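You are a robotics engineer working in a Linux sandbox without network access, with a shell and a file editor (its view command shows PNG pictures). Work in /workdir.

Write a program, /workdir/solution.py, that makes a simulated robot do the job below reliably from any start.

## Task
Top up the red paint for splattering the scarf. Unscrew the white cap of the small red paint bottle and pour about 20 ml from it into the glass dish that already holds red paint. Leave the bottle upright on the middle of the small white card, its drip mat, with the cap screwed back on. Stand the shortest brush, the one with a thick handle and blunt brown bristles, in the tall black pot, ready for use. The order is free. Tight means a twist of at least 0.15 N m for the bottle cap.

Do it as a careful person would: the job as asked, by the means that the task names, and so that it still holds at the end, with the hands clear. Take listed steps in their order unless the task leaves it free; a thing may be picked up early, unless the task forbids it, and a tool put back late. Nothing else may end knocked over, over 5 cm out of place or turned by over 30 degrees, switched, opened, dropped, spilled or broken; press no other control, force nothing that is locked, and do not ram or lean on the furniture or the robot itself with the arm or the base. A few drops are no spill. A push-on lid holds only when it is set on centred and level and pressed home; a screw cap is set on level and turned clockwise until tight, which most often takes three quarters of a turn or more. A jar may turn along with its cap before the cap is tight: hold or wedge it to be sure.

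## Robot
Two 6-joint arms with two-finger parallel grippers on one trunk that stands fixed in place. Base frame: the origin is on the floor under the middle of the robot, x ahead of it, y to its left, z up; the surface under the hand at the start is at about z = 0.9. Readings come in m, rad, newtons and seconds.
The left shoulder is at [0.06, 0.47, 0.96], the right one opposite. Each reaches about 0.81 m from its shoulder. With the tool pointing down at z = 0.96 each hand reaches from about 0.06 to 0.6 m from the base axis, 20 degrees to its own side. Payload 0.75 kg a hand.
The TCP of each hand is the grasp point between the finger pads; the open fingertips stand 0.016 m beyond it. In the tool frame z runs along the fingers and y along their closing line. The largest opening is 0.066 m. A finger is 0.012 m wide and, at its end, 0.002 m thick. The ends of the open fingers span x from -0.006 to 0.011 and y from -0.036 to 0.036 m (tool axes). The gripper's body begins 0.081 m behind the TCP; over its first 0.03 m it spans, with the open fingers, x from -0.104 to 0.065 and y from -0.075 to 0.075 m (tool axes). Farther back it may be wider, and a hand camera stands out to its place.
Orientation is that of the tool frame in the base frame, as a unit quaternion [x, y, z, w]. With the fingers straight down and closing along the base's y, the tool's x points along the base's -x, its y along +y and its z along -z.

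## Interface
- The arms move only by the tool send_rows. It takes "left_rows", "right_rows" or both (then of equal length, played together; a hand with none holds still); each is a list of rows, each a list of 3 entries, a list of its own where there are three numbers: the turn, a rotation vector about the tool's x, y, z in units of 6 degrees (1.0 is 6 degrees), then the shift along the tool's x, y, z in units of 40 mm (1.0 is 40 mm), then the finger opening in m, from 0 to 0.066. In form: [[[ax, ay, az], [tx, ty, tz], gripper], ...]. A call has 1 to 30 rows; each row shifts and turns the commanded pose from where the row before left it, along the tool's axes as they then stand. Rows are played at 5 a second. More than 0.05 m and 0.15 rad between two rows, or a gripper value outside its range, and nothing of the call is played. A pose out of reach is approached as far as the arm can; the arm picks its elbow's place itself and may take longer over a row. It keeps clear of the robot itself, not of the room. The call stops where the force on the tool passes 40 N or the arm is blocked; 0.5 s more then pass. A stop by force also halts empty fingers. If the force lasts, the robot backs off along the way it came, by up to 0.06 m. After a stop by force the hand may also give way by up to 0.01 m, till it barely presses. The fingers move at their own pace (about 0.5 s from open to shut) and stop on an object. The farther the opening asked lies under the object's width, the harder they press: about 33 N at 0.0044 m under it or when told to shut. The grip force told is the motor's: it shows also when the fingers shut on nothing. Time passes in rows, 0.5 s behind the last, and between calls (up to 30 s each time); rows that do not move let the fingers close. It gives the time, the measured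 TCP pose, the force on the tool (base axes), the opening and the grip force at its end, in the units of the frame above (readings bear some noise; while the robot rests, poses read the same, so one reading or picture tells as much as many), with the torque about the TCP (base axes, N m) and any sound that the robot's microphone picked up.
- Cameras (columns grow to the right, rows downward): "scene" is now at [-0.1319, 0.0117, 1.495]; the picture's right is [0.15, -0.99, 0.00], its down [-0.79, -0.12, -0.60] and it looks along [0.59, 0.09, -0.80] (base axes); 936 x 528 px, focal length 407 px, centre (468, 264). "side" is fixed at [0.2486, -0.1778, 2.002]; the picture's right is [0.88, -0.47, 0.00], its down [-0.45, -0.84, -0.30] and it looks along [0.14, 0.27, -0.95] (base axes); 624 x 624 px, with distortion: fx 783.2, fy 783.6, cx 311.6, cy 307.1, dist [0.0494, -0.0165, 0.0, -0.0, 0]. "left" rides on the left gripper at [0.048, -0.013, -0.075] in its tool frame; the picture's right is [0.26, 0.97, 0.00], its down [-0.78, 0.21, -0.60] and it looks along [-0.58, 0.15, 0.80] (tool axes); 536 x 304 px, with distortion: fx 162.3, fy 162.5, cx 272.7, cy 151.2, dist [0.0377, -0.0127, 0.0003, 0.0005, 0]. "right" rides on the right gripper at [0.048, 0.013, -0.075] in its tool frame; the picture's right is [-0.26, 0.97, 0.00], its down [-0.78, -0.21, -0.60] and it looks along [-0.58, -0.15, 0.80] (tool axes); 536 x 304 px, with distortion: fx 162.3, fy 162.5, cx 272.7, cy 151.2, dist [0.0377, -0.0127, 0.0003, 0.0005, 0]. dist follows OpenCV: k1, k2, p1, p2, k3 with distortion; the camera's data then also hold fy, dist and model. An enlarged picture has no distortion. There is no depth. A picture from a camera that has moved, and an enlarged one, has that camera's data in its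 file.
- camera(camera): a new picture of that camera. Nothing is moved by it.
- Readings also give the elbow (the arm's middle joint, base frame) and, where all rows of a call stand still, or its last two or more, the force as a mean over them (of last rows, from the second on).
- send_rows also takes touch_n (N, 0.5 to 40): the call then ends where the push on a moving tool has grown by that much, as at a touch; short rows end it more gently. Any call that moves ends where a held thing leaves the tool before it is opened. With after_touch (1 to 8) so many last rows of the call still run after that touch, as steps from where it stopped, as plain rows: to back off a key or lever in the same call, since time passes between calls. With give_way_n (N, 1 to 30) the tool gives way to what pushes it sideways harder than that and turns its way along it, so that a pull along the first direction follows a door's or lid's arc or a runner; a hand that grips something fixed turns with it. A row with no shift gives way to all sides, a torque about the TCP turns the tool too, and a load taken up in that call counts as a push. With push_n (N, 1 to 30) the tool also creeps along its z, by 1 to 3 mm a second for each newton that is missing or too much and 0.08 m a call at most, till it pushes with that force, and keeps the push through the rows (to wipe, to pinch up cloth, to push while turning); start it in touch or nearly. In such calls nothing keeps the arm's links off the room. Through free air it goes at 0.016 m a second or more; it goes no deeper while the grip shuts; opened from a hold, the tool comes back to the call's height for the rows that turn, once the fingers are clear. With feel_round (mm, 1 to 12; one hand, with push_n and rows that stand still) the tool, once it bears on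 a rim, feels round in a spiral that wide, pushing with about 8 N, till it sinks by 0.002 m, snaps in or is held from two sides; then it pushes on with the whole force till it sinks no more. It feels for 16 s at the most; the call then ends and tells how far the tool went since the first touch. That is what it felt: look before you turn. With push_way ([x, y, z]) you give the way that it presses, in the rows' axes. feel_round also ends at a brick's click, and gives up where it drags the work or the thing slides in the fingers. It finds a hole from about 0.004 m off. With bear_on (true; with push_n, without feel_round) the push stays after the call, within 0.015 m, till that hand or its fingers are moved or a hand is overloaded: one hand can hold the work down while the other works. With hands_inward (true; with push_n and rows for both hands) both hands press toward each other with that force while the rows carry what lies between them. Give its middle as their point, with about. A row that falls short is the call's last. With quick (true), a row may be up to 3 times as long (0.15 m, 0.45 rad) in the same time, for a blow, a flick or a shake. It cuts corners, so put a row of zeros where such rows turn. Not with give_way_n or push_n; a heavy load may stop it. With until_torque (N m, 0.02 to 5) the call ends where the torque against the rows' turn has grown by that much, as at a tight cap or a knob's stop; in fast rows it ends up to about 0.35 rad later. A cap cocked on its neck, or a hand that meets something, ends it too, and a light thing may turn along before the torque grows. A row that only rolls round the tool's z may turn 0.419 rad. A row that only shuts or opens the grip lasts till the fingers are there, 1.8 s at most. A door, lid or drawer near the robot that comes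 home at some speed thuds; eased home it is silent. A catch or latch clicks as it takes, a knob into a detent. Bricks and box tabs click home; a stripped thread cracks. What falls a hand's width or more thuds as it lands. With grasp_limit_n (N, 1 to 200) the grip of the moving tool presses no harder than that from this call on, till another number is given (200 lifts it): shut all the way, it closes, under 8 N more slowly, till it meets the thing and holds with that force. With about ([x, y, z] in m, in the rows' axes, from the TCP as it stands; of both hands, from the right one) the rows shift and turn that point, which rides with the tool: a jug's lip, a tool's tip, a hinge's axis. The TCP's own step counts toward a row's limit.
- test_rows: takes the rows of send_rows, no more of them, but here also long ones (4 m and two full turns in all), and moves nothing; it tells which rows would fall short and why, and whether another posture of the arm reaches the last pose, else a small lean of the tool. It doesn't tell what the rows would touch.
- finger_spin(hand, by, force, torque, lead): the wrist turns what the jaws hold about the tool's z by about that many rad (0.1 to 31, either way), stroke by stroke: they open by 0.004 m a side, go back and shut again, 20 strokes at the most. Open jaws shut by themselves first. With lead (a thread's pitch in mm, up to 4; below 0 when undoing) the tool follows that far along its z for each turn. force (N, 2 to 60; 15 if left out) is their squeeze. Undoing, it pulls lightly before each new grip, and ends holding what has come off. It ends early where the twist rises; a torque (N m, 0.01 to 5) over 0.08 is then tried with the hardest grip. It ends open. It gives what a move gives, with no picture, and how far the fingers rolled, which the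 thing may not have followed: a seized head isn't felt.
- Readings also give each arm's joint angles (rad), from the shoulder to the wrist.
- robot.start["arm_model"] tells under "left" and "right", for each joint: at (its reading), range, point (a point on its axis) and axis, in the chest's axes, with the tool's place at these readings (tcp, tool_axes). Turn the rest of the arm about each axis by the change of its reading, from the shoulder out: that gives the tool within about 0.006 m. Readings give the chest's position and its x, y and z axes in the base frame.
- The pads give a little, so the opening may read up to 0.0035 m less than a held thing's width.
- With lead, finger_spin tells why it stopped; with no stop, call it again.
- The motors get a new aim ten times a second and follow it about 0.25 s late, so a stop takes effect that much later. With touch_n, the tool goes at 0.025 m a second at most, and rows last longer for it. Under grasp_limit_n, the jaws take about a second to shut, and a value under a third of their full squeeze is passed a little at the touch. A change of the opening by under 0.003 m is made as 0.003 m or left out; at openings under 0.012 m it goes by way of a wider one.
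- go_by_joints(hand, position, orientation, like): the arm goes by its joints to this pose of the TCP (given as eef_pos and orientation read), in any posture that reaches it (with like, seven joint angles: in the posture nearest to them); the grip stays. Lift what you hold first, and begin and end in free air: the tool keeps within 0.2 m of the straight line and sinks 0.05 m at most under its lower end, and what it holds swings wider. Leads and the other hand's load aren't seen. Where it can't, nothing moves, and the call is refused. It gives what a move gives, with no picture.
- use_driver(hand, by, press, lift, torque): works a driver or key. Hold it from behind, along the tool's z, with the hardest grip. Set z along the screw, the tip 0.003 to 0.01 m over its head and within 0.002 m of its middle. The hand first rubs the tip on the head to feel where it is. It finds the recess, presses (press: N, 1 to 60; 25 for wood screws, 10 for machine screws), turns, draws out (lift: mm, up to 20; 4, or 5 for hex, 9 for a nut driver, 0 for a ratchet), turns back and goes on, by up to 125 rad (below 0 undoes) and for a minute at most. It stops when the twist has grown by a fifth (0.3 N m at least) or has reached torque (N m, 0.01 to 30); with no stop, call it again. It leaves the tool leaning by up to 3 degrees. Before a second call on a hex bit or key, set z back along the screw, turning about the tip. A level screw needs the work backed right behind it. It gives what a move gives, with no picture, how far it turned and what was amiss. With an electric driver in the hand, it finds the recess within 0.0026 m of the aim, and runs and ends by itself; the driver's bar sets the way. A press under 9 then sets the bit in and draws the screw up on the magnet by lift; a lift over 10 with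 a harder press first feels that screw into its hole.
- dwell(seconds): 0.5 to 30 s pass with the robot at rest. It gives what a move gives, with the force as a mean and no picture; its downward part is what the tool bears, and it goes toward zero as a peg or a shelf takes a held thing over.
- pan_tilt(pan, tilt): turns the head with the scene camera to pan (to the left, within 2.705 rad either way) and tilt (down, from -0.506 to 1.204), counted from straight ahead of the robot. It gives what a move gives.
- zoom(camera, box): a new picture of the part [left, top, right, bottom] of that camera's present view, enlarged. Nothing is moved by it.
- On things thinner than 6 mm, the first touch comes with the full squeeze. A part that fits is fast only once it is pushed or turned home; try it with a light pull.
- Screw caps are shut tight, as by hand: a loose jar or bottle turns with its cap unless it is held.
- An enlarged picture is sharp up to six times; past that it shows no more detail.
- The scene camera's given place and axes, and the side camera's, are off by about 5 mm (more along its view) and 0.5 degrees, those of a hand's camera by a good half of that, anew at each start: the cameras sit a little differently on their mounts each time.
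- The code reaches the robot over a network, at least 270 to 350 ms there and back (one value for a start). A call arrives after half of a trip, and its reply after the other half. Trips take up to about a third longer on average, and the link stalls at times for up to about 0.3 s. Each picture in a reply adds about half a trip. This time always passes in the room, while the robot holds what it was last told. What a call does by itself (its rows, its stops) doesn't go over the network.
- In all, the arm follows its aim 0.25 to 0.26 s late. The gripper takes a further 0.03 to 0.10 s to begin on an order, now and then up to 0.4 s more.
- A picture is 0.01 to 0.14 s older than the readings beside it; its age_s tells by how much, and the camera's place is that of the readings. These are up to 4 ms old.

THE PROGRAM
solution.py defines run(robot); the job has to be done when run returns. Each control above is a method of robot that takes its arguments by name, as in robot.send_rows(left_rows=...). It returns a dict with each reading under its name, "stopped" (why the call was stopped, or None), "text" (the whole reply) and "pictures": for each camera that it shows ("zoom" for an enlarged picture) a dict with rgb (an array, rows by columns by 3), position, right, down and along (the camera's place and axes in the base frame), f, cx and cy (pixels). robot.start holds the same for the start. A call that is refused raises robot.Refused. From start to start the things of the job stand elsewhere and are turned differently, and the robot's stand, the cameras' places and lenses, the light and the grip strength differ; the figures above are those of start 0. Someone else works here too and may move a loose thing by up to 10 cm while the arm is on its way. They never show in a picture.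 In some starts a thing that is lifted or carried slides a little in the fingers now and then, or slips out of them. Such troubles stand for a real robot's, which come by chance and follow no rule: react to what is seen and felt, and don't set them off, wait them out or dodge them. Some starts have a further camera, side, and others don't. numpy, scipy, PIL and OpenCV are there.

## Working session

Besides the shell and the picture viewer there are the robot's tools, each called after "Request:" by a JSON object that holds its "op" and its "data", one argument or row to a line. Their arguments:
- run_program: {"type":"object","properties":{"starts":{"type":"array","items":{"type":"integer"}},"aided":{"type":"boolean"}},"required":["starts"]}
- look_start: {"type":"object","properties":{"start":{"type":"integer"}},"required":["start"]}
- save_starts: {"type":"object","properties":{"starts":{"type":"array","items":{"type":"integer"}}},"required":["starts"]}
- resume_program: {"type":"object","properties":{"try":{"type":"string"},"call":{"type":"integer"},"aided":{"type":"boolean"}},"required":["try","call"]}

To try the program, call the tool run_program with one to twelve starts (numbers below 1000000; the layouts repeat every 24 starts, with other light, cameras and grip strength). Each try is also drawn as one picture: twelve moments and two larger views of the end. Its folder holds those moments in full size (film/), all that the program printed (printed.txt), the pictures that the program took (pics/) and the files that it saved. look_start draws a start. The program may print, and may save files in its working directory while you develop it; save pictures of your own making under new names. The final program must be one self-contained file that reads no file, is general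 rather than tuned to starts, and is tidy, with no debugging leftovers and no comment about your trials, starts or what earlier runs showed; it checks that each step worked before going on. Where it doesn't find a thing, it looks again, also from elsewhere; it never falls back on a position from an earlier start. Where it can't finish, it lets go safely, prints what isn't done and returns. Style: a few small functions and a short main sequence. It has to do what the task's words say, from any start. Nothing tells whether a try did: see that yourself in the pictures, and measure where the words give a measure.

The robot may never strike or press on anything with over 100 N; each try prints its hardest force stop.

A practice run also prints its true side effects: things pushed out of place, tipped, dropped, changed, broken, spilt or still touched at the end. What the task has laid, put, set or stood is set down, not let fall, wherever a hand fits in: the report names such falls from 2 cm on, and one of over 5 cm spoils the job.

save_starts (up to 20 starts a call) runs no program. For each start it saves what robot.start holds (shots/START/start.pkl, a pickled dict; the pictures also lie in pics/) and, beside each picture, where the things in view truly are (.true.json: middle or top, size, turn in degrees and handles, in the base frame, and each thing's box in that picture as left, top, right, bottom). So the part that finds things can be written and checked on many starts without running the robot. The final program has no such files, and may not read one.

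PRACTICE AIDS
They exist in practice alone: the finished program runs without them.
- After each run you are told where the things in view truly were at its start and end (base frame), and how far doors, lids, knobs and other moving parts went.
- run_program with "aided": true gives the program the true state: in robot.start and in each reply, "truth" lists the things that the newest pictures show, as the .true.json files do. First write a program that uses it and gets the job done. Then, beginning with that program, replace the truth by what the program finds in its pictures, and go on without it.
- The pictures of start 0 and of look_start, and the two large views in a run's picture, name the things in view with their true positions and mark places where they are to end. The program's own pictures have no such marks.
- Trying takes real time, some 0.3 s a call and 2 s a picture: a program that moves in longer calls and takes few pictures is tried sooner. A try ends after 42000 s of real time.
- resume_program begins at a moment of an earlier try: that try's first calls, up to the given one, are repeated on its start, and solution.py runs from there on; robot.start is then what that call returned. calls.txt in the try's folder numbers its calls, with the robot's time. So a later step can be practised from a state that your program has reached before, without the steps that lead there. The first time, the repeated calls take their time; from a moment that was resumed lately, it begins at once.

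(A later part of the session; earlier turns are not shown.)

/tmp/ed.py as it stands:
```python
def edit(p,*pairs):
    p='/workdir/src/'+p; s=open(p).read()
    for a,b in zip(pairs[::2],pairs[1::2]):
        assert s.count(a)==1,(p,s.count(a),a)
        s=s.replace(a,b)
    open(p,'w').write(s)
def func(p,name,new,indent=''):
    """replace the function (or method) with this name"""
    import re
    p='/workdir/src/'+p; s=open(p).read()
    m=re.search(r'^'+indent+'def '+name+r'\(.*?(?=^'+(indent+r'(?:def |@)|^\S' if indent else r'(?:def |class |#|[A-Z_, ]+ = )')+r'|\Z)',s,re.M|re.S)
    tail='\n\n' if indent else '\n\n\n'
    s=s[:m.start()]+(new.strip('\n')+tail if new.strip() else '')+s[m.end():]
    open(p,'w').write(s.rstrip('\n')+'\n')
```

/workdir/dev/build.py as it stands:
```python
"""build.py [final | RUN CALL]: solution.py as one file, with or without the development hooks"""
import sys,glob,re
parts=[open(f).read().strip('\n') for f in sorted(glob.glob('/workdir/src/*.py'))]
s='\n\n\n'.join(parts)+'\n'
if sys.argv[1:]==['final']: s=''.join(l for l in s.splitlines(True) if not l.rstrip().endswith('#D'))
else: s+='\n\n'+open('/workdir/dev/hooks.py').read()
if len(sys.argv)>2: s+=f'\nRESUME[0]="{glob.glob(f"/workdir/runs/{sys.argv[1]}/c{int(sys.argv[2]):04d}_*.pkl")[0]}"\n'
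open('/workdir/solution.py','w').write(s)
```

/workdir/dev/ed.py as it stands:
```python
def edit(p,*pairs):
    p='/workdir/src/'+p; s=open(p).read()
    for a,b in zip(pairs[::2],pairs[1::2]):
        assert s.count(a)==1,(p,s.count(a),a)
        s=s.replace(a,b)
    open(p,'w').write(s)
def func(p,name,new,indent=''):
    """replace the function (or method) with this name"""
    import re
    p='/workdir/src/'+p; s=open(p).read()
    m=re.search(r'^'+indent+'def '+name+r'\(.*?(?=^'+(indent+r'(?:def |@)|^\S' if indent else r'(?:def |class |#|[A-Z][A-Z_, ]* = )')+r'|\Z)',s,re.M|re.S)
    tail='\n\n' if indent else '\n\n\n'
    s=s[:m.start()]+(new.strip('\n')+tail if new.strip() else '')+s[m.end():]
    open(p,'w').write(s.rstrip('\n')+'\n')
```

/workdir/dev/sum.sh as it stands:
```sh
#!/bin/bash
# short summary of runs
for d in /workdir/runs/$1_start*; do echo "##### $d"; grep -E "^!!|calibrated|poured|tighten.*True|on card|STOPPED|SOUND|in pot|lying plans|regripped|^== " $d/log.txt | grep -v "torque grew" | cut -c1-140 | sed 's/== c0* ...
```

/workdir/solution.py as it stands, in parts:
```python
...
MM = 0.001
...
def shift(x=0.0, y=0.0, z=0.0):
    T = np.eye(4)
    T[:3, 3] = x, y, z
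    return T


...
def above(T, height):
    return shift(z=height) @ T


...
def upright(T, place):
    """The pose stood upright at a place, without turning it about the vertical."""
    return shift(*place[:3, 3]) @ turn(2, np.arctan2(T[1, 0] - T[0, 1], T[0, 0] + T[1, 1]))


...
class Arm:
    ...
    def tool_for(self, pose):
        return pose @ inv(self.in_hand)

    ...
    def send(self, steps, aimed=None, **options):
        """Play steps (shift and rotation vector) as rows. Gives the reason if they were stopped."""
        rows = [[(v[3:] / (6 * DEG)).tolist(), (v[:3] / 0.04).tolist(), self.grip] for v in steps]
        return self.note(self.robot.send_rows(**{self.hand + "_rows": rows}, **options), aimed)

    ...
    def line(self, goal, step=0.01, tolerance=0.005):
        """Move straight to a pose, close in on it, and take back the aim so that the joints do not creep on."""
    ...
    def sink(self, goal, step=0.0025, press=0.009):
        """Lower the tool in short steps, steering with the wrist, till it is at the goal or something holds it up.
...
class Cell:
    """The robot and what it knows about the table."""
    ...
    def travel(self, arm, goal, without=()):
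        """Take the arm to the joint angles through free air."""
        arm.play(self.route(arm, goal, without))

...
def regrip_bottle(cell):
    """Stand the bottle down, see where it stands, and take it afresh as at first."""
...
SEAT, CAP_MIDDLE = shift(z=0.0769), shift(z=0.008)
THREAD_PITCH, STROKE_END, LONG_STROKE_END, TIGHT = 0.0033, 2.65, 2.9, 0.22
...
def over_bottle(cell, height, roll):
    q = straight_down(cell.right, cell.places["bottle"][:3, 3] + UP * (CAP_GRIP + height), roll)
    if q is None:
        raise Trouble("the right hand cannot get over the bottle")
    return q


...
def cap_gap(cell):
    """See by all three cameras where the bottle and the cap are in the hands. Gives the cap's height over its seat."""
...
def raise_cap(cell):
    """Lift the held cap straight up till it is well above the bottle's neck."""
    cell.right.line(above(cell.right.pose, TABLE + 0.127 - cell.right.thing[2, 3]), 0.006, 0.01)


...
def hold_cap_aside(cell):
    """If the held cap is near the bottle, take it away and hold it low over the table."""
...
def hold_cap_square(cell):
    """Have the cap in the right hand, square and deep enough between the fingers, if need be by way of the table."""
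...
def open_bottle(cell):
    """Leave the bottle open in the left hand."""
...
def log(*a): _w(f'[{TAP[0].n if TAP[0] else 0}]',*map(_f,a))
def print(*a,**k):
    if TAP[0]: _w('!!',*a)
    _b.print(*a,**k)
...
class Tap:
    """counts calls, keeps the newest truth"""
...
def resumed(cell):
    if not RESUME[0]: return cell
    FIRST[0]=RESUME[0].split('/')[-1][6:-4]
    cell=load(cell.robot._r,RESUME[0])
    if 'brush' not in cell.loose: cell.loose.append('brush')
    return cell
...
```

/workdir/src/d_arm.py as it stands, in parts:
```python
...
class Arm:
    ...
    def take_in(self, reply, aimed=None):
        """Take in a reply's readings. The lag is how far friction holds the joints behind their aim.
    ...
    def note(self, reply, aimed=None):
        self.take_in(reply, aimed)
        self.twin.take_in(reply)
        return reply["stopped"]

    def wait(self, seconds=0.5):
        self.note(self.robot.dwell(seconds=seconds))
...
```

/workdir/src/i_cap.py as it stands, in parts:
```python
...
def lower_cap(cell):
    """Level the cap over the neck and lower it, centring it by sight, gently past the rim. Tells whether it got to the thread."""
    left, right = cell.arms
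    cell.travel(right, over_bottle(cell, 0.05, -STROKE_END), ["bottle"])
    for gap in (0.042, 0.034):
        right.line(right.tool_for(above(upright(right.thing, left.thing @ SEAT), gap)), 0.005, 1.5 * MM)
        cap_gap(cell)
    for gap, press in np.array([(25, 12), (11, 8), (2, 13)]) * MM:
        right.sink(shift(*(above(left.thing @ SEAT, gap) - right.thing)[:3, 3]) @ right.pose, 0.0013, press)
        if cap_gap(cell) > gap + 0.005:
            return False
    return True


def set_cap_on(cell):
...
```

```bash
cd /workdir; cat > dev/exp_cap.py <<'E'

def run(robot):
    cell=resumed(Cell(Tap(robot))); left,right=cell.arms
    open_bottle(cell); hold_cap_aside(cell); regrip_bottle(cell)
    hold_cap_square(cell); raise_cap(cell)
    cell.travel(right, over_bottle(cell, 0.05, -STROKE_END), ["bottle"])
    for i,(dx,dy) in enumerate([(0,0),(0,-1.5),(1.5,0),(0,1.5),(-1.5,0),(2,-2),(-2,-2)]):
        for gap in (0.042, 0.034)[i>0:]:
            right.line(right.tool_for(above(upright(right.thing, left.thing @ SEAT), gap)), 0.005, 1.5 * MM)
            cap_gap(cell)
        right.sink(shift(dx*MM,dy*MM)@shift(*(above(left.thing @ SEAT, 0.024) - right.thing)[:3, 3]) @ right.pose, 0.0013, 0.012)
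        cap_gap(cell); p=right.pose; l=left.pose; t=cell.robot.last['time_s']
        right.send(np.zeros((10,6)),push_n=6,feel_round=4)
        log('FEEL',cell.robot.last['time_s']-t,(right.pose-p)[:3,3]/MM,(left.pose-l)[:3,3]/MM,cell.robot.last['text'][:700])
        print('try',i,dx,dy,cap_gap(cell)/MM)
        raise_cap(cell)
E
python dev/build.py 037_start28 366; cat dev/exp_cap.py >> solution.py
```

```text
(no output)
```

Request:
{"op": "resume_program", "data": {
  "try": "037_start28",
  "call": 366,
  "aided": true
}}

```text
start 28: the program ran to its end; ended at 1122 s after 245 calls; force stops 0; side effects: red bottle is still touched; red bottle/cap is still touched; picture: runs/039_start28/film.png
truly, at the start (base frame, m): paint bottle middle [0.501, 0.1, 0.948], turned -90.0 degrees; red paint dish middle [0.571, 0.157, 0.918], turned -167.0 degrees; blank gift card middle [0.425, 0.11, 0.9], turned 0.0 degrees; stencil brush middle [0.327, -0.108, 0.907], turned 80.0 degrees; brush pot middle [0.478, -0.041, 0.962], turned -53.0 degrees; bottle cap middle [0.502, 0.1, 0.988], turned -90.0 degrees
truly, at the end (base frame, m): paint bottle middle [0.267, -0.058, 0.948], turned -119.0 degrees; red paint dish middle [0.571, 0.157, 0.918], turned -167.0 degrees; blank gift card middle [0.425, 0.11, 0.9], turned 0.0 degrees; stencil brush middle [0.488, -0.033, 0.979], turned 18.0 degrees; brush pot middle [0.478, -0.041, 0.962], turned -53.0 degrees; bottle cap middle [0.267, -0.058, 1.041], turned -173.0 degrees; yellow paint dish middle [0.631, -0.062, 0.918], turned 70.0 degrees; black paint dish middle [0.712, -0.075, 0.918], turned 30.0 degrees
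try 0 0 0 1.9695495477194402
try 1 0 -1.5 2.811746644023061
try 2 1.5 0 2.7387398192769696
try 3 0 1.5 2.3934046644146223
try 4 -1.5 0 1.217521005925759
try 5 2 -2 16.004128170832075
try 6 -2 -2 1.5370881362865019
```

```bash
cd /workdir; grep -v -E "line" runs/039_start28/log.txt | cut -c1-500
```

```text
[370] base -0.8341 -2.312 0.6024 0.0285 [true [-9.5  4.3 -3.6] 7]
[382] sink left 9.318 [ 0.337 -0.894 -0.473] n=8 (0.5 1.2 16.2) (0.5 1.0 12.7) (-0.3 0.6 8.8) (-0.1 -0.7 8.5) (-0.2 -0.6 8.1) (-0.3 -0.5 8.1) (-0.3 -0.5 8.1)
[384] regrip [-6.1 -2.8] [-5.9 -3.6] 0.8353 [[0.272 -0.059 0.947] -118 0]
[392] regripped 0.0293
[395] held cap [ 1.5 -0.5 -0.7  1.8 -1.2 -0. ] 0.9 [true [-0.3 -1.3  7.6] 0]
[413] pair [0.7421 0.8581] [ 0.6 -2.2 41.5] [0.002 0.012 1.   ] [-0.012 -0.017  1.   ] 0.9043
[422] pair [0.7453 0.859] [-1.3 -1.  33.2] [-0.001  0.021  1.   ] [0.007 0.008 1.   ] 0.9046
[427] sink right 0 [ 0.016  0.367 -0.092] n=4 (-1.7 -1.6 3.7) (-0.4 -0.2 2.8) (-0.2 0.4 0.9) (-0.2 0.5 -1.1)
[432] pair [0.6981 0.8581] [ 0.2  0.6 21.9] [0.004 0.007 1.   ] [0.005 0.006 1.   ] 0.9055
[433] FEEL 20.1 [  2.    4.4 -26. ] [ 2.4  4.4 -5.7] time_s: 844.5
left_eef_pos: [0.272, -0.0595, 0.9429]
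left_orientation: [0.017, 0.712, 0.016, 0.702]
left_ft_force: [-1.2, 7.0, -3.4]
left_mean force: [-0.36, 3.72, -3.43]
left_moment: [-0.21, 0.22, -0.29]
left_opening: 0.0289
left_grip_force: 32.7
left_joint angles: [1.548, 0.901, 0.0, 1.208, -1.569, 1.543, 2.061]
left_elbow: [0.0659, 0.198, 1.1001]
right_eef_pos: [0.2741, -0.0614, 0.9999]
right_orientation: [0.96, 0.279, -0.026, -0.004]
right_ft_force: [-1.9, -14.5, 18.0]
right_mean force: [1.98, 2.74, 12.15]
right_moment: [-0.56, 0.14, 0.08]
right_opening: 0.0289
right_grip_force: 32.9
right_joint angles: [1.07, 0.386, 0.0, 1.241, 0.04, 1.546, -2.639]
right_elbow: [0.1409, -0.323, 1.216]
r
[438] pair [0.601 0.7987] [0.1 0.2 2. ] [0.018 0.034 0.999] [-0.015  0.005  1.   ] 0.8998
!! try 0 0 0 1.9695495477194402
[450] pair [0.7014 0.8467] [ 0.7 -1.5 33.7] [0.004 0.022 1.   ] [ 0.002 -0.016  1.   ] 0.9033
[457] sink right 1.395 [-0.146  0.083  0.023] n=6 (0.3 -0.6 5.4) (0.8 0.2 3.8) (0.2 -0.3 2.6) (-0.9 0.1 1.8) (-0.9 0.2 0.6) (0.4 -0.4 -0.2)
[462] pair [0.678 0.8207] [ 0.9 -1.6 22.7] [0.    0.016 1.   ] [-0.006 -0.005  1.   ] 0.9036
[463] send_rows STOPPED: stopped in row 10 (right hand): it sank and bears again, or is held from two sides; the commanded pose is now the measured one
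[463] FEEL 12.3 [  0.3   3.2 -25.9] [ 0.6  2.3 -5.2] time_s: 887.5
left_eef_pos: [0.2707, -0.0612, 0.9431]
left_orientation: [0.026, 0.714, 0.02, 0.699]
left_ft_force: [0.4, 1.2, 0.5]
left_mean force: [-0.3, 0.81, -3.5]
left_moment: [0.02, 0.07, -0.06]
left_opening: 0.0289
left_grip_force: 33.3
left_joint angles: [1.55, 0.899, 0.0, 1.206, -1.566, 1.538, 2.04]
left_elbow: [0.0661, 0.1981, 1.1001]
right_eef_pos: [0.2735, -0.0638, 0.9999]
right_orientation: [0.96, 0.28, -0.017, -0.02]
right_ft_force: [-5.0, -8.3, -6.3]
right_mean force: [4.75, 7.06, 10.62]
right_moment: [0.37, -0.21, 0.0]
right_opening: 0.0289
right_grip_force: 33.0
right_joint angles: [1.065, 0.351, 0.0, 1.293, 0.052, 1.492, -2.649]
right_elbow: [0.1369, -0.331, 1.221]
right joi
[468] pair [0.648 0.7815] [0.1 0.4 2.8] [0.008 0.    1.   ] [ 0.001 -0.002  1.   ] 0.8975
!! try 1 0 -1.5 2.811746644023061
[478] pair [0.7019 0.8514] [-0.2 -1.3 32.4] [0.015 0.007 1.   ] [-0.006 -0.007  1.   ] 0.8996
[486] sink right 0.8081 [0.048 0.726 0.04 ] n=7 (-0.7 -0.4 6.2) (-0.7 -0.3 5.1) (-0.4 -0.3 4.6) (0.1 -0.7 1.9) (0.3 -0.3 1.7) (0.3 0.9 0.2) (0.3 0.2 -1.2)
[491] pair [0.6798 0.84] [ 1.2  0.7 23. ] [0.018 0.002 1.   ] [-0.021 -0.015  1.   ] 0.8987
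[492] FEEL 20.6 [ -1.1   3.6 -21.5] [ 0.6  2.7 -0.7] time_s: 937.7
left_eef_pos: [0.2711, -0.0583, 0.943]
left_orientation: [0.014, 0.714, 0.02, 0.7]
left_ft_force: [-2.6, 7.2, 1.6]
left_mean force: [-0.47, 1.98, 0.42]
left_moment: [-0.27, 0.1, -0.4]
left_opening: 0.0289
left_grip_force: 33.2
left_joint angles: [1.55, 0.899, 0.0, 1.206, -1.56, 1.548, 2.056]
left_elbow: [0.0661, 0.1979, 1.0999]
right_eef_pos: [0.2734, -0.0603, 0.9991]
right_orientation: [0.961, 0.276, 0.0, -0.021]
right_ft_force: [2.5, -5.1, 20.2]
right_mean force: [1.1, -1.21, 11.99]
right_moment: [-0.76, 0.21, -0.05]
right_opening: 0.0289
right_grip_force: 33.1
right_joint angles: [1.079, 0.342, 0.0, 1.309, 0.028, 1.461, -2.627]
right_elbow: [0.1339, -0.332, 1.223]
right join
[497] pair [0.6455 0.7857] [0.2 0.4 2.7] [0.006 0.021 1.   ] [-0.001  0.008  1.   ] 0.8974
!! try 2 1.5 0 2.7387398192769696
[509] pair [0.601 0.8235] [-0.6 -0.9 31.2] [0.019 0.009 1.   ] [-0.01  -0.003  1.   ] 0.8995
[513] sink right 0 [0.491 0.837 0.035] n=3 (-0.7 -2.4 4.0) (-0.2 -1.1 1.7) (0.3 -0.0 -0.0)
[518] pair [0.6552 0.8205] [ 1.2  2.  22.8] [0.014 0.013 1.   ] [-0.015 -0.03   0.999] 0.8991
[519] send_rows STOPPED: stopped in row 10 (right hand): it sank and bears again, or is held from two sides; the commanded pose is now the measured one
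[519] FEEL 16 [ -3.7  -2.4 -21.6] [-1.8 -0.3 -0.9] time_s: 980.9
left_eef_pos: [0.2689, -0.0611, 0.9423]
left_orientation: [0.026, 0.714, 0.022, 0.699]
left_ft_force: [1.1, -1.2, 0.2]
left_mean force: [-0.41, 1.49, 0.0]
left_moment: [0.13, 0.38, -0.03]
left_opening: 0.0285
left_grip_force: 32.7
left_joint angles: [1.553, 0.901, 0.0, 1.204, -1.562, 1.541, 2.035]
left_elbow: [0.0649, 0.1982, 1.1]
right_eef_pos: [0.2702, -0.0647, 0.9985]
right_orientation: [0.96, 0.277, 0.022, -0.042]
right_ft_force: [-1.2, -2.8, -1.3]
right_mean force: [2.35, 2.28, 11.83]
right_moment: [0.16, -0.33, -0.03]
right_opening: 0.0289
right_grip_force: 32.8
right_joint angles: [1.08, 0.281, 0.0, 1.403, 0.028, 1.367, -2.628]
right_elbow: [0.126, -0.3459, 1.2319]
right
[524] pair [0.6684 0.7718] [0.4 0.3 2.4] [0.002 0.009 1.   ] [-0.007 -0.015  1.   ] 0.8981
!! try 3 0 1.5 2.3934046644146223
[534] pair [0.662 0.7905] [-1.7 -0.1 31.6] [0.011 0.02  1.   ] [ 0.013 -0.027  1.   ] 0.8998
[541] sink right 2.278 [-0.121  0.082 -0.084] n=6 (-0.6 -0.6 2.5) (-0.5 -0.1 2.2) (-0.2 0.4 2.1) (0.5 -0.4 0.9) (0.4 -0.6 0.1) (0.1 -0.3 -1.7)
[546] pair [0.599 0.7376] [-2.3 -1.2 23. ] [-0.008 -0.     1.   ] [ 0.008 -0.039  0.999] 0.8995
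[547] send_rows STOPPED: stopped in row 10 (right hand): it sank and bears again, or is held from two sides; the commanded pose is now the measured one
[547] FEEL 13.3 [  3.1   4.2 -20.3] [ 1.9  2.7 -0.5] time_s: 1022.7
left_eef_pos: [0.2706, -0.0584, 0.942]
left_orientation: [0.019, 0.714, 0.024, 0.699]
left_ft_force: [-0.2, 0.6, 1.2]
left_mean force: [-0.29, 1.89, 0.46]
left_moment: [0.11, 0.29, -0.25]
left_opening: 0.0285
left_grip_force: 32.9
left_joint angles: [1.552, 0.901, 0.0, 1.206, -1.559, 1.55, 2.044]
left_elbow: [0.065, 0.1979, 1.0999]
right_eef_pos: [0.2713, -0.0615, 0.9993]
right_orientation: [0.96, 0.276, 0.029, -0.035]
right_ft_force: [-1.3, -4.0, -1.9]
right_mean force: [1.49, -0.16, 11.63]
right_moment: [0.23, -0.24, -0.03]
right_opening: 0.0289
right_grip_force: 33.1
right_joint angles: [1.091, 0.291, 0.0, 1.386, 0.007, 1.372, -2.615]
right_elbow: [0.126, -0.3431, 1.2299]
r
[552] pair [0.5792 0.7483] [1.  0.3 1.2] [0.01 0.02 1.  ] [-0.008 -0.008  1.   ] 0.9005
!! try 4 -1.5 0 1.217521005925759
[561] pair [0.686 0.8312] [-2.3 -0.3 33.1] [0.006 0.012 1.   ] [-0.001  0.006  1.   ] 0.8997
[568] sink right 0.4241 [-1.4  0.5 -0.3] n=6 (-2.2 1.2 6.6) (-2.0 1.4 5.7) (0.7 0.4 5.0) (0.2 -0.4 2.1) (-0.2 -0.4 1.2) (-0.1 0.1 -0.0)
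[573] pair [0.6436 0.8239] [ 1.4 -2.2 23.9] [0.008 0.003 1.   ] [-0.022  0.029  0.999] 0.899
[574] FEEL 19.7 [ 0.2  5.5 -8.9] [ 0.086  0.294 -0.281] time_s: 1069.0
left_eef_pos: [0.27, -0.0579, 0.9422]
left_orientation: [0.013, 0.714, 0.021, 0.7]
left_ft_force: [-0.3, 1.0, 0.8]
left_mean force: [-0.25, 1.7, 0.14]
left_moment: [-0.1, 0.1, -0.01]
left_opening: 0.0285
left_grip_force: 33.0
left_joint angles: [1.552, 0.902, 0.0, 1.204, -1.557, 1.555, 2.058]
left_elbow: [0.0651, 0.1981, 1.099]
right_eef_pos: [0.2728, -0.0581, 1.0125]
right_orientation: [0.961, 0.272, 0.036, -0.023]
right_ft_force: [-8.9, -16.2, 5.1]
right_mean force: [-0.41, -0.43, 12.78]
right_moment: [0.15, -0.27, 0.05]
right_opening: 0.0289
right_grip_force: 32.8
right_joint angles: [1.105, 0.307, 0.0, 1.319, -0.024, 1.433, -2.588]
right_elbow: [0.126, -0.3381, 1.2279]
rig
[579] pair [0.6396 0.7597] [ 3.6  2.4 16. ] [-0.01   0.012  1.   ] [0.035 0.041 0.999] 0.8995
!! try 5 2 -2 16.004128170832075
[590] pair [0.681 0.8] [-0.5  0.4 34.4] [-0.011  0.013  1.   ] [0.038 0.013 0.999] 0.8991
[598] sink right 0 [-0.181 -0.65  -0.085] n=7 (0.1 -0.3 5.8) (0.2 -0.6 4.3) (-0.1 -0.0 4.3) (-0.1 -0.1 3.0) (0.0 0.2 1.8) (0.0 0.2 0.5) (-0.5 -0.8 -2.3)
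[603] pair [0.6615 0.8444] [-1.8 -1.9 21.5] [-0.014  0.01   1.   ] [0.057 0.03  0.998] 0.8988
[604] send_rows STOPPED: stopped in row 10 (right hand): it sank and bears again, or is held from two sides; the commanded pose is now the measured one
[604] FEEL 14.7 [  0.6  -2.3 -19.4] [-2.  -2.6  0.2] time_s: 1113.2
left_eef_pos: [0.2682, -0.0608, 0.9423]
left_orientation: [0.026, 0.713, 0.025, 0.7]
left_ft_force: [0.2, 1.2, 0.5]
left_mean force: [0.02, -0.55, -0.11]
left_moment: [0.02, 0.32, -0.16]
left_opening: 0.0285
left_grip_force: 33.6
left_joint angles: [1.555, 0.902, 0.0, 1.203, -1.564, 1.545, 2.035]
left_elbow: [0.064, 0.198, 1.0989]
right_eef_pos: [0.2687, -0.0664, 0.9979]
right_orientation: [0.957, 0.276, 0.065, -0.056]
right_ft_force: [-3.1, -5.8, -3.2]
right_mean force: [1.81, 5.15, 11.75]
right_moment: [0.21, -0.19, 0.0]
right_opening: 0.0289
right_grip_force: 33.1
right_joint angles: [1.101, 0.22, 0.0, 1.503, -0.021, 1.248, -2.595]
right_elbow: [0.116, -0.36, 1.24]
right jo
[609] pair [0.6229 0.7239] [0.8 0.  1.5] [ 0.018 -0.017  1.   ] [ 0.021 -0.006  1.   ] 0.9004
!! try 6 -2 -2 1.5370881362865019
```

```bash
cd /workdir/dev; python - <<'E'
from ed import *
edit('i_cap.py','''        if cap_gap(cell) > gap + 0.005:
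            return False
''','''        if cap_gap(cell) > gap + 0.005:
            right.send(np.zeros((10, 6)), push_n=6, feel_round=3)
            if cap_gap(cell) > 0.007:
                return False
''','''"""Level the cap over the neck and lower it, centring it by sight, gently past the rim. Tells whether it got to the thread."""''',
'''"""Lower the cap level onto the neck, centring it by sight and, where it catches, by feel. Tells whether it got to the thread."""''')
edit('d_arm.py','''        self.twin.take_in(reply)
''','''        self.twin.take_in(reply)
        if reply["stopped"]:
            self.lag = np.zeros(6)
''')
E
cd ..; python dev/build.py
```

```text
(no output)
```

Request:
{"op": "run_program", "data": {
  "starts": [30,31,32,33,34,35,36,37,38,39,40,41],
  "aided": true
}}

```text
start 30: the program ran to its end; ended at 1016 s after 586 calls; force stops 0; side effects: none; picture: runs/040_start30/film.png
truly, at the start (base frame, m): paint bottle middle [0.501, 0.0, 0.948], turned -90.0 degrees; red paint dish middle [0.399, 0.151, 0.918], turned 138.0 degrees; blank gift card middle [0.425, 0.01, 0.9], turned 0.0 degrees; stencil brush middle [0.307, -0.007, 0.907], turned 69.0 degrees; brush pot middle [0.438, -0.14, 0.962], turned -79.0 degrees
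truly, at the end (base frame, m): paint bottle middle [0.421, 0.012, 0.948], turned -151.0 degrees; red paint dish middle [0.399, 0.151, 0.918], turned 138.0 degrees; blank gift card middle [0.425, 0.01, 0.9], turned 0.0 degrees; stencil brush middle [0.448, -0.133, 0.979], turned 17.0 degrees; brush pot middle [0.438, -0.14, 0.962], turned -79.0 degrees
pour: the dish is not under the bottle
pour: the dish is not under the bottle
pour: the dish is not under the bottle
pour: the dish is not under the bottle
pour: the dish is not under the bottle
Not done: pouring the paint

start 31: the program ran to its end; ended at 949 s after 539 calls; force stops 0; side effects: none; picture: runs/040_start31/film.png
truly, at the start (base frame, m): paint bottle middle [0.551, -0.1, 0.948], turned -90.0 degrees; red paint dish middle [0.444, 0.075, 0.918], turned -58.0 degrees; blank gift card middle [0.475, -0.09, 0.9], turned 0.0 degrees; stencil brush middle [0.373, -0.268, 0.907], turned 47.0 degrees; brush pot middle [0.526, -0.233, 0.962], turned 112.0 degrees; bottle cap middle [0.552, -0.1, 0.988], turned -90.0 degrees
truly, at the end (base frame, m): paint bottle middle [0.471, -0.092, 0.948], turned -46.0 degrees; red paint dish middle [0.444, 0.075, 0.918], turned -58.0 degrees; blank gift card middle [0.476, -0.09, 0.9], turned 0.0 degrees; stencil brush middle [0.533, -0.221, 0.979], turned 57.0 degrees; brush pot middle [0.526, -0.233, 0.962], turned 112.0 degrees
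The job is done.

start 32: the program ran to its end; ended at 927 s after 516 calls; force stops 0; side effects: none; picture: runs/040_start32/film.png
truly, at the start (base frame, m): paint bottle middle [0.501, 0.0, 0.948], turned -90.0 degrees; red paint dish middle [0.492, 0.179, 0.918], turned -104.0 degrees; blank gift card middle [0.425, 0.01, 0.9], turned 0.0 degrees; stencil brush middle [0.324, -0.17, 0.907], turned -162.0 degrees; brush pot middle [0.494, -0.13, 0.962], turned -163.0 degrees
truly, at the end (base frame, m): paint bottle middle [0.425, 0.013, 0.948], turned -98.0 degrees; red paint dish middle [0.492, 0.179, 0.918], turned -104.0 degrees; blank gift card middle [0.425, 0.01, 0.9], turned 0.0 degrees; stencil brush middle [0.507, -0.128, 0.979], turned 12.0 degrees; brush pot middle [0.494, -0.13, 0.962], turned -162.0 degrees
pour: the dish is not under the bottle
pour: the dish is not under the bottle
pour: the dish is not under the bottle
pour: the dish is not under the bottle
pour: the dish is not under the bottle
Not done: pouring the paint

start 33: the program ran to its end; ended at 1051 s after 614 calls; force stops 0; side effects: none; picture: runs/040_start33/film.png
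truly, at the start (base frame, m): paint bottle middle [0.601, -0.15, 0.948], turned -90.0 degrees; red paint dish middle [0.568, 0.05, 0.918], turned -84.0 degrees; blank gift card middle [0.525, -0.14, 0.9], turned 0.0 degrees; stencil brush middle [0.529, -0.193, 0.907], turned -177.0 degrees; brush pot middle [0.583, -0.344, 0.962], turned 6.0 degrees; bottle cap middle [0.602, -0.15, 0.988], turned -90.0 degrees
truly, at the end (base frame, m): paint bottle middle [0.521, -0.14, 0.948], turned -92.0 degrees; red paint dish middle [0.568, 0.05, 0.918], turned -84.0 degrees; blank gift card middle [0.525, -0.14, 0.9], turned 0.0 degrees; stencil brush middle [0.595, -0.341, 0.979], turned 6.0 degrees; brush pot middle [0.583, -0.344, 0.962], turned 6.0 degrees
place_bottle: the bottle is not on the middle of the card
The job is done.

start 34: the program ran to its end; ended at 1071 s after 594 calls; force stops 0; side effects: none; picture: runs/040_start34/film.png
truly, at the start (base frame, m): paint bottle middle [0.501, -0.1, 0.948], turned -90.0 degrees; red paint dish middle [0.414, 0.039, 0.918], turned -77.0 degrees; blank gift card middle [0.425, -0.09, 0.9], turned 0.0 degrees; stencil brush middle [0.313, -0.252, 0.907], turned -16.0 degrees; brush pot middle [0.626, -0.147, 0.962], turned -14.0 degrees
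truly, at the end (base frame, m): paint bottle middle [0.421, -0.092, 0.948], turned -86.0 degrees; red paint dish middle [0.414, 0.039, 0.918], turned -77.0 degrees; blank gift card middle [0.425, -0.09, 0.9], turned 0.0 degrees; stencil brush middle [0.62, -0.148, 0.977], turned -166.0 degrees; brush pot middle [0.626, -0.147, 0.962], turned -14.0 degrees
pour: the dish is not under the bottle
pour: the dish is not under the bottle
pour: the dish is not under the bottle
pour: the dish is not under the bottle
pour: the dish is not under the bottle
Not done: pouring the paint

start 35: the program ran to its end; ended at 1011 s after 558 calls; force stops 0; side effects: none; picture: runs/040_start35/film.png
truly, at the start (base frame, m): paint bottle middle [0.501, 0.1, 0.948], turned -90.0 degrees; red paint dish middle [0.366, 0.21, 0.918], turned 168.0 degrees; blank gift card middle [0.425, 0.11, 0.9], turned 0.0 degrees; stencil brush middle [0.316, -0.032, 0.907], turned -43.0 degrees; brush pot middle [0.613, 0.052, 0.962], turned 104.0 degrees; bottle cap middle [0.502, 0.1, 0.988], turned -90.0 degrees
truly, at the end (base frame, m): paint bottle middle [0.425, 0.111, 0.948], turned -108.0 degrees; red paint dish middle [0.366, 0.21, 0.918], turned 168.0 degrees; blank gift card middle [0.425, 0.11, 0.9], turned 0.0 degrees; stencil brush middle [0.619, 0.05, 0.977], turned -42.0 degrees; brush pot middle [0.613, 0.052, 0.962], turned 104.0 degrees
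pour: the dish is not under the bottle
pour: the dish is not under the bottle
The job is done.

start 36: the program ran to its end; ended at 1009 s after 568 calls; force stops 0; side effects: none; picture: runs/040_start36/film.png
truly, at the start (base frame, m): paint bottle middle [0.601, -0.1, 0.948], turned -90.0 degrees; red paint dish middle [0.509, 0.068, 0.918], turned -121.0 degrees; blank gift card middle [0.525, -0.09, 0.9], turned 0.0 degrees; stencil brush middle [0.378, -0.105, 0.907], turned 71.0 degrees; brush pot middle [0.572, -0.336, 0.962], turned 100.0 degrees; bottle cap middle [0.602, -0.1, 0.988], turned -90.0 degrees
truly, at the end (base frame, m): paint bottle middle [0.524, -0.091, 0.948], turned -152.0 degrees; red paint dish middle [0.509, 0.068, 0.918], turned -121.0 degrees; blank gift card middle [0.525, -0.09, 0.9], turned 0.0 degrees; stencil brush middle [0.587, -0.34, 0.98], turned -14.0 degrees; brush pot middle [0.572, -0.336, 0.962], turned 100.0 degrees
The job is done.

start 37: the program ran to its end; ended at 994 s after 567 calls; force stops 0; side effects: none; picture: runs/040_start37/film.png
truly, at the start (base frame, m): paint bottle middle [0.501, 0.1, 0.948], turned -90.0 degrees; red paint dish middle [0.371, 0.254, 0.918], turned 108.0 degrees; blank gift card middle [0.425, 0.11, 0.9], turned 0.0 degrees; stencil brush middle [0.32, -0.014, 0.907], turned 64.0 degrees; brush pot middle [0.474, -0.116, 0.962], turned -160.0 degrees; bottle cap middle [0.502, 0.1, 0.988], turned -90.0 degrees
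truly, at the end (base frame, m): paint bottle middle [0.424, 0.111, 0.948], turned -102.0 degrees; red paint dish middle [0.371, 0.254, 0.918], turned 108.0 degrees; blank gift card middle [0.425, 0.11, 0.9], turned 0.0 degrees; stencil brush middle [0.478, -0.103, 0.979], turned 71.0 degrees; brush pot middle [0.474, -0.116, 0.962], turned -160.0 degrees
pour: the dish is not under the bottle
pour: the dish is not under the bottle
pour: the dish is not under the bottle
pour: the dish is not under the bottle
pour: the dish is not under the bottle
Not done: pouring the paint

start 38: the program ran to its end; ended at 930 s after 544 calls; force stops 0; side effects: none; picture: runs/040_start38/film.png
truly, at the start (base frame, m): paint bottle middle [0.501, -0.1, 0.948], turned -90.0 degrees; red paint dish middle [0.449, 0.014, 0.918], turned -139.0 degrees; blank gift card middle [0.425, -0.09, 0.9], turned 0.0 degrees; stencil brush middle [0.301, -0.178, 0.907], turned 61.0 degrees; brush pot middle [0.579, -0.113, 0.962], turned 94.0 degrees; bottle cap middle [0.502, -0.1, 0.988], turned -90.0 degrees
truly, at the end (base frame, m): paint bottle middle [0.425, -0.09, 0.948], turned -37.0 degrees; red paint dish middle [0.449, 0.014, 0.918], turned -139.0 degrees; blank gift card middle [0.425, -0.09, 0.9], turned 0.0 degrees; stencil brush middle [0.586, -0.101, 0.98], turned 54.0 degrees; brush pot middle [0.579, -0.113, 0.962], turned 94.0 degrees
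pour: the dish is not under the bottle
pour: the dish is not under the bottle
pour: the dish is not under the bottle
pour: the dish is not under the bottle
pour: the dish is not under the bottle
Not done: pouring the paint

start 39: the program ran to its end; ended at 932 s after 510 calls; force stops 0; side effects: none; picture: runs/040_start39/film.png
truly, at the start (base frame, m): paint bottle middle [0.501, -0.1, 0.948], turned -90.0 degrees; red paint dish middle [0.381, 0.074, 0.918], turned 17.0 degrees; blank gift card middle [0.425, -0.09, 0.9], turned 0.0 degrees; stencil brush middle [0.384, -0.288, 0.907], turned 94.0 degrees; brush pot middle [0.514, -0.197, 0.962], turned 83.0 degrees; bottle cap middle [0.502, -0.1, 0.988], turned -90.0 degrees
truly, at the end (base frame, m): paint bottle middle [0.424, -0.089, 0.948], turned -63.0 degrees; red paint dish middle [0.381, 0.074, 0.918], turned 17.0 degrees; blank gift card middle [0.425, -0.09, 0.9], turned 0.0 degrees; stencil brush middle [0.523, -0.192, 0.978], turned 31.0 degrees; brush pot middle [0.514, -0.197, 0.962], turned 83.0 degrees
pour: the dish is not under the bottle
pour: the dish is not under the bottle
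pour: the dish is not under the bottle
pour: the dish is not under the bottle
pour: the dish is not under the bottle
Not done: pouring the paint

start 40: the program ran to its end; ended at 1003 s after 554 calls; force stops 0; side effects: none; picture: runs/040_start40/film.png
truly, at the start (base frame, m): paint bottle middle [0.501, 0.1, 0.948], turned -90.0 degrees; red paint dish middle [0.358, 0.22, 0.918], turned 128.0 degrees; blank gift card middle [0.425, 0.11, 0.9], turned 0.0 degrees; stencil brush middle [0.322, -0.001, 0.907], turned -34.0 degrees; brush pot middle [0.445, -0.07, 0.962], turned 1.0 degrees; test sheet middle [0.66, 0.46, 0.9], its own corners [[0.56, 0.612, 0.9], [0.55, 0.315, 0.9], [0.76, 0.308, 0.9], [0.77, 0.605, 0.902]], 100% lying open
truly, at the end (base frame, m): paint bottle middle [0.426, 0.109, 0.948], turned -46.0 degrees; red paint dish middle [0.358, 0.22, 0.918], turned 128.0 degrees; blank gift card middle [0.425, 0.11, 0.9], turned 0.0 degrees; stencil brush middle [0.457, -0.063, 0.979], turned 30.0 degrees; brush pot middle [0.445, -0.07, 0.962], turned 1.0 degrees
The job is done.

start 41: the program ran to its end; ended at 1144 s after 644 calls; force stops 0; side effects: none; picture: runs/040_start41/film.png
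truly, at the start (base frame, m): paint bottle middle [0.501, 0.0, 0.948], turned -90.0 degrees; red paint dish middle [0.557, 0.086, 0.918], turned -66.0 degrees; blank gift card middle [0.425, 0.01, 0.9], turned 0.0 degrees; stencil brush middle [0.287, -0.085, 0.907], turned 48.0 degrees; brush pot middle [0.486, -0.121, 0.962], turned -50.0 degrees
truly, at the end (base frame, m): paint bottle middle [0.423, 0.011, 0.948], turned -89.0 degrees; red paint dish middle [0.557, 0.086, 0.918], turned -66.0 degrees; blank gift card middle [0.425, 0.01, 0.9], turned 0.0 degrees; stencil brush middle [0.488, -0.108, 0.979], turned 74.0 degrees; brush pot middle [0.486, -0.121, 0.962], turned -50.0 degrees
pour: the dish is not under the bottle
pour: the dish is not under the bottle
pour: the dish is not under the bottle
pour: the dish is not under the bottle
The job is done.
```

```bash
cd /workdir; dev/sum.sh 040 | sed 's/in pot \[[^]]*\]/in pot/g; s/calibrated \([0-9.]*\) /cal \1 /'
```

```text
##### /workdir/runs/040_start30
<prepare@>;[82] cal 0.8447 [0.04661 0.07787 0.1543 0.1821];<stand_brush@82>;[85] in pot;[99] lying plans brush 0.01305 0.02585;[210] in pot;<open_bottle@210>;<pour@331>;[344] p 0;!! pour: the dish is not under the bottle;<pour@352>;[359] p 0.07241;!! pour: the dish is not under the bottle;<pour@367>;[374] p 0.0002485;!! pour: the dish is not under the bottle;<pour@382>;[389] p 0.06261;!! pour: the dish is not under the bottle;<pour@397>;[404] p 0.01831;!! pour: the dish is not under the bottle;<close_bottle@412>;[437] regripped 0.0285;[499] tighten 4.794 0.54 True;<free_hands@507>;<place_bottle@515>;[528] on card 158.3;[586] on card 3.525;!! Not done: pouring the paint;
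##### /workdir/runs/040_start31
<prepare@>;[87] cal 0.885 [0.08883 0.09195 0.02406 0.2475];<stand_brush@87>;[90] in pot;[99] lying plans brush 0.016 0.02617;[199] in pot;<open_bottle@199>;<pour@311>;[324] p 0;[333] p 0.01422;[342] p -0.01985;[351] p 9.259;[360] p 16.7;[369] p 20.03;<close_bottle@369>;[396] regripped 0.0279;[455] tighten 4.729 0.4101 True;<free_hands@463>;<place_bottle@472>;[481] on card 151.5;[539] on card 4.821;!! The job is done.;
##### /workdir/runs/040_start32
<prepare@>;[87] cal 0.8303 [0.04623 0.4452 0.05371 0.5103];<stand_brush@87>;[90] in pot;[99] lying plans brush 0.02629 0;[145] in pot;<open_bottle@145>;<pour@261>;[274] p 0;!! pour: the dish is not under the bottle;<pour@282>;[289] p 0.06904;!! pour: the dish is not under the bottle;<pour@297>;[304] p 0.008013;!! pour: the dish is not under the bottle;<pour@312>;[319] p -0.03011;!! pour: the dish is not under the bottle;<pour@327>;[334] p 0.07963;!! pour: the dish is not under the bottle;<close_bottle@342>;[370] regripped 0.0286;[431] tighten 4.746 0.4472 True;<free_hands@439>;<place_bottle@447>;[455] on card 160.8;[516] on card 2.73;!! Not done: pouring the paint;
##### /workdir/runs/040_start33
<prepare@>;[99] cal 0.8831 [0.02985 0.1355 0.1546 0.09373];<stand_brush@99>;[103] in pot;[113] lying plans brush 0.02645 0;[169] in pot;<open_bottle@169>;<pour@299>;[312] p 0;[321] p 0.02812;[330] p 0.02346;[339] p 4.918;[348] p 15.86;[357] p 19.25;<close_bottle@357>;[386] regripped 0.0291;[459] tighten 7.428 0.4021 True;<free_hands@467>;<place_bottle@475>;[488] on card 134.7;[543] on card 18.16;!! place_bottle: the bottle is not on the middle of the card;<place_bottle@545>;[556] on card 18.16;[614] on card 3.057;!! The job is done.;
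##### /workdir/runs/040_start34
<prepare@>;[88] cal 0.8865 [0.0456 0.01554 0.3373 0.06105];<stand_brush@88>;[92] in pot;[103] lying plans brush 0.02118 0;[150] in pot;<open_bottle@150>;<pour@273>;[287] p 0;[318] regripped 0.029;[325] p -0.1365;[334] p -0.1167;!! pour: the dish is not under the bottle;<pour@342>;[349] p -0.1516;!! pour: the dish is not under the bottle;<pour@357>;[364] p 0.01696;!! pour: the dish is not under the bottle;<pour@372>;[379] p 0.02566;!! pour: the dish is not under the bottle;<pour@387>;[394] p 0.007575;!! pour: the dish is not under the bottle;<close_bottle@402>;[427] regripped 0.029;[515] tighten 8.88 0.4905 True;<free_hands@523>;<place_bottle@531>;[539] on card 155.6;[594] on card 4.026;!! Not done: pouring the paint;
##### /workdir/runs/040_start35
<prepare@>;[76] cal 0.8399 [0.05964 0.0006465 0.4004 0.1004];<stand_brush@76>;[79] in pot;[87] lying plans brush 0.006161 0.01281;[188] in pot;<open_bottle@188>;<pour@298>;[311] p 0;!! pour: the dish is not under the bottle;<pour@319>;[326] p -0.1252;!! pour: the dish is not under the bottle;<pour@334>;[341] p 0.1238;[350] p 8.489;[359] p 17.01;[368] p 20.31;<close_bottle@368>;[391] regripped 0.029;[481] tighten 6.523 0.5333 True;<free_hands@489>;<place_bottle@497>;[503] on card 210.9;[558] on card 1.747;!! The job is done.;
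##### /workdir/runs/040_start36
<prepare@>;[89] cal 0.8833 [0.1272 0.05433 0.1329 0.1346];<stand_brush@89>;[92] in pot;[103] lying plans brush 0.01601 0.02609;[207] in pot;<open_bottle@207>;<pour@327>;[341] p 0;[350] p -0.01716;[359] p -0.04604;[368] p 4.273;[377] p 13.82;[386] p 18.7;<close_bottle@386>;[412] regripped 0.0291;[480] tighten 4.749 0.5328 True;<free_hands@488>;<place_bottle@497>;[507] on card 154.1;[568] on card 1.138;!! The job is done.;
##### /workdir/runs/040_start37
<prepare@>;[82] cal 0.8809 [0.1373 0.1414 0.5017 0.2571];<stand_brush@82>;[85] in pot;[92] lying plans brush 0.01299 0.02601;[195] in pot;<open_bottle@195>;<pour@315>;[328] p 0;!! pour: the dish is not under the bottle;<pour@336>;[343] p 0.01564;!! pour: the dish is not under the bottle;<pour@351>;[358] p 0.01687;!! pour: the dish is not under the bottle;<pour@366>;[373] p -0.1151;!! pour: the dish is not under the bottle;<pour@381>;[388] p 0.0138;!! pour: the dish is not under the bottle;<close_bottle@396>;[423] regripped 0.0286;[495] tighten 4.742 0.6485 True;<free_hands@503>;<place_bottle@511>;[517] on card 211.1;[567] on card 1.378;!! Not done: pouring the paint;
##### /workdir/runs/040_start38
<prepare@>;[86] cal 0.8878 [0.04051 0.07453 0.1302 0.1194];<stand_brush@86>;[89] in pot;[100] lying plans brush 0.0212 0;[144] in pot;<open_bottle@144>;<pour@277>;[290] p 0;!! pour: the dish is not under the bottle;<pour@298>;[305] p 0.007044;!! pour: the dish is not under the bottle;<pour@313>;[320] p -0.0005956;!! pour: the dish is not under the bottle;<pour@328>;[335] p -0.001482;!! pour: the dish is not under the bottle;<pour@343>;[350] p 0.04017;!! pour: the dish is not under the bottle;<close_bottle@358>;[389] regripped 0.0291;[459] tighten 5.014 0.4472 True;<free_hands@467>;<place_bottle@475>;[488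] on card 151.4;[544] on card 0.1867;!! Not done: pouring the paint;
##### /workdir/runs/040_start39
<prepare@>;[83] cal 0.8663 [0.07504 0.1267 0.4109 0.1491];<stand_brush@83>;[86] in pot;[95] lying plans brush 0.02047 0;[135] in pot;<open_bottle@135>;<pour@253>;[266] p 0;!! pour: the dish is not under the bottle;<pour@274>;[281] p 0.3238;!! pour: the dish is not under the bottle;<pour@289>;[296] p 0.3285;!! pour: the dish is not under the bottle;<pour@304>;[311] p 0.2808;!! pour: the dish is not under the bottle;<pour@319>;[326] p 0.3007;!! pour: the dish is not under the bottle;<close_bottle@334>;[360] regripped 0.0282;[423] tighten 4.751 0.6007 True;<free_hands@431>;<place_bottle@440>;[447] on card 156.2;[510] on card 1.211;!! Not done: pouring the paint;
##### /workdir/runs/040_start40
<prepare@>;[76] cal 0.8796 [0.1057 0.008324 0.1169 0.1814];<stand_brush@76>;[79] in pot;[88] lying plans brush 0 0.02609;[191] in pot;<open_bottle@191>;<pour@312>;[327] p 0;[336] p -0.1293;[345] p -0.2234;[354] p 7.858;[363] p 16.76;[372] p 19.77;<close_bottle@372>;[399] regripped 0.0286;[466] tighten 4.745 0.6669 True;<free_hands@474>;<place_bottle@483>;[489] on card 304.3;[554] on card 1.499;!! The job is done.;
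##### /workdir/runs/040_start41
<prepare@>;[93] cal 0.8479 [0.038 0.06053 2.062 0.167];<stand_brush@93>;[96] in pot;[104] lying plans brush 0.01603 0.02613;[210] in pot;<open_bottle@210>;<pour@328>;[341] p 0;!! pour: the dish is not under the bottle;<pour@349>;[356] p 0.04031;[388] regripped 0.0293;[396] p -0.07031;!! pour: the dish is not under the bottle;<pour@404>;[411] p -0.1154;!! pour: the dish is not under the bottle;<pour@419>;[426] p 0.0005461;[435] p 11.71;!! pour: the dish is not under the bottle;<pour@443>;[450] p 11.54;[459] p 19.68;<close_bottle@459>;[485] regripped 0.0285;[561] tighten 4.756 0.5684 True;<free_hands@569>;<place_bottle@577>;[586] on card 162.6;[644] on card 2.035;!! The job is done.;
```

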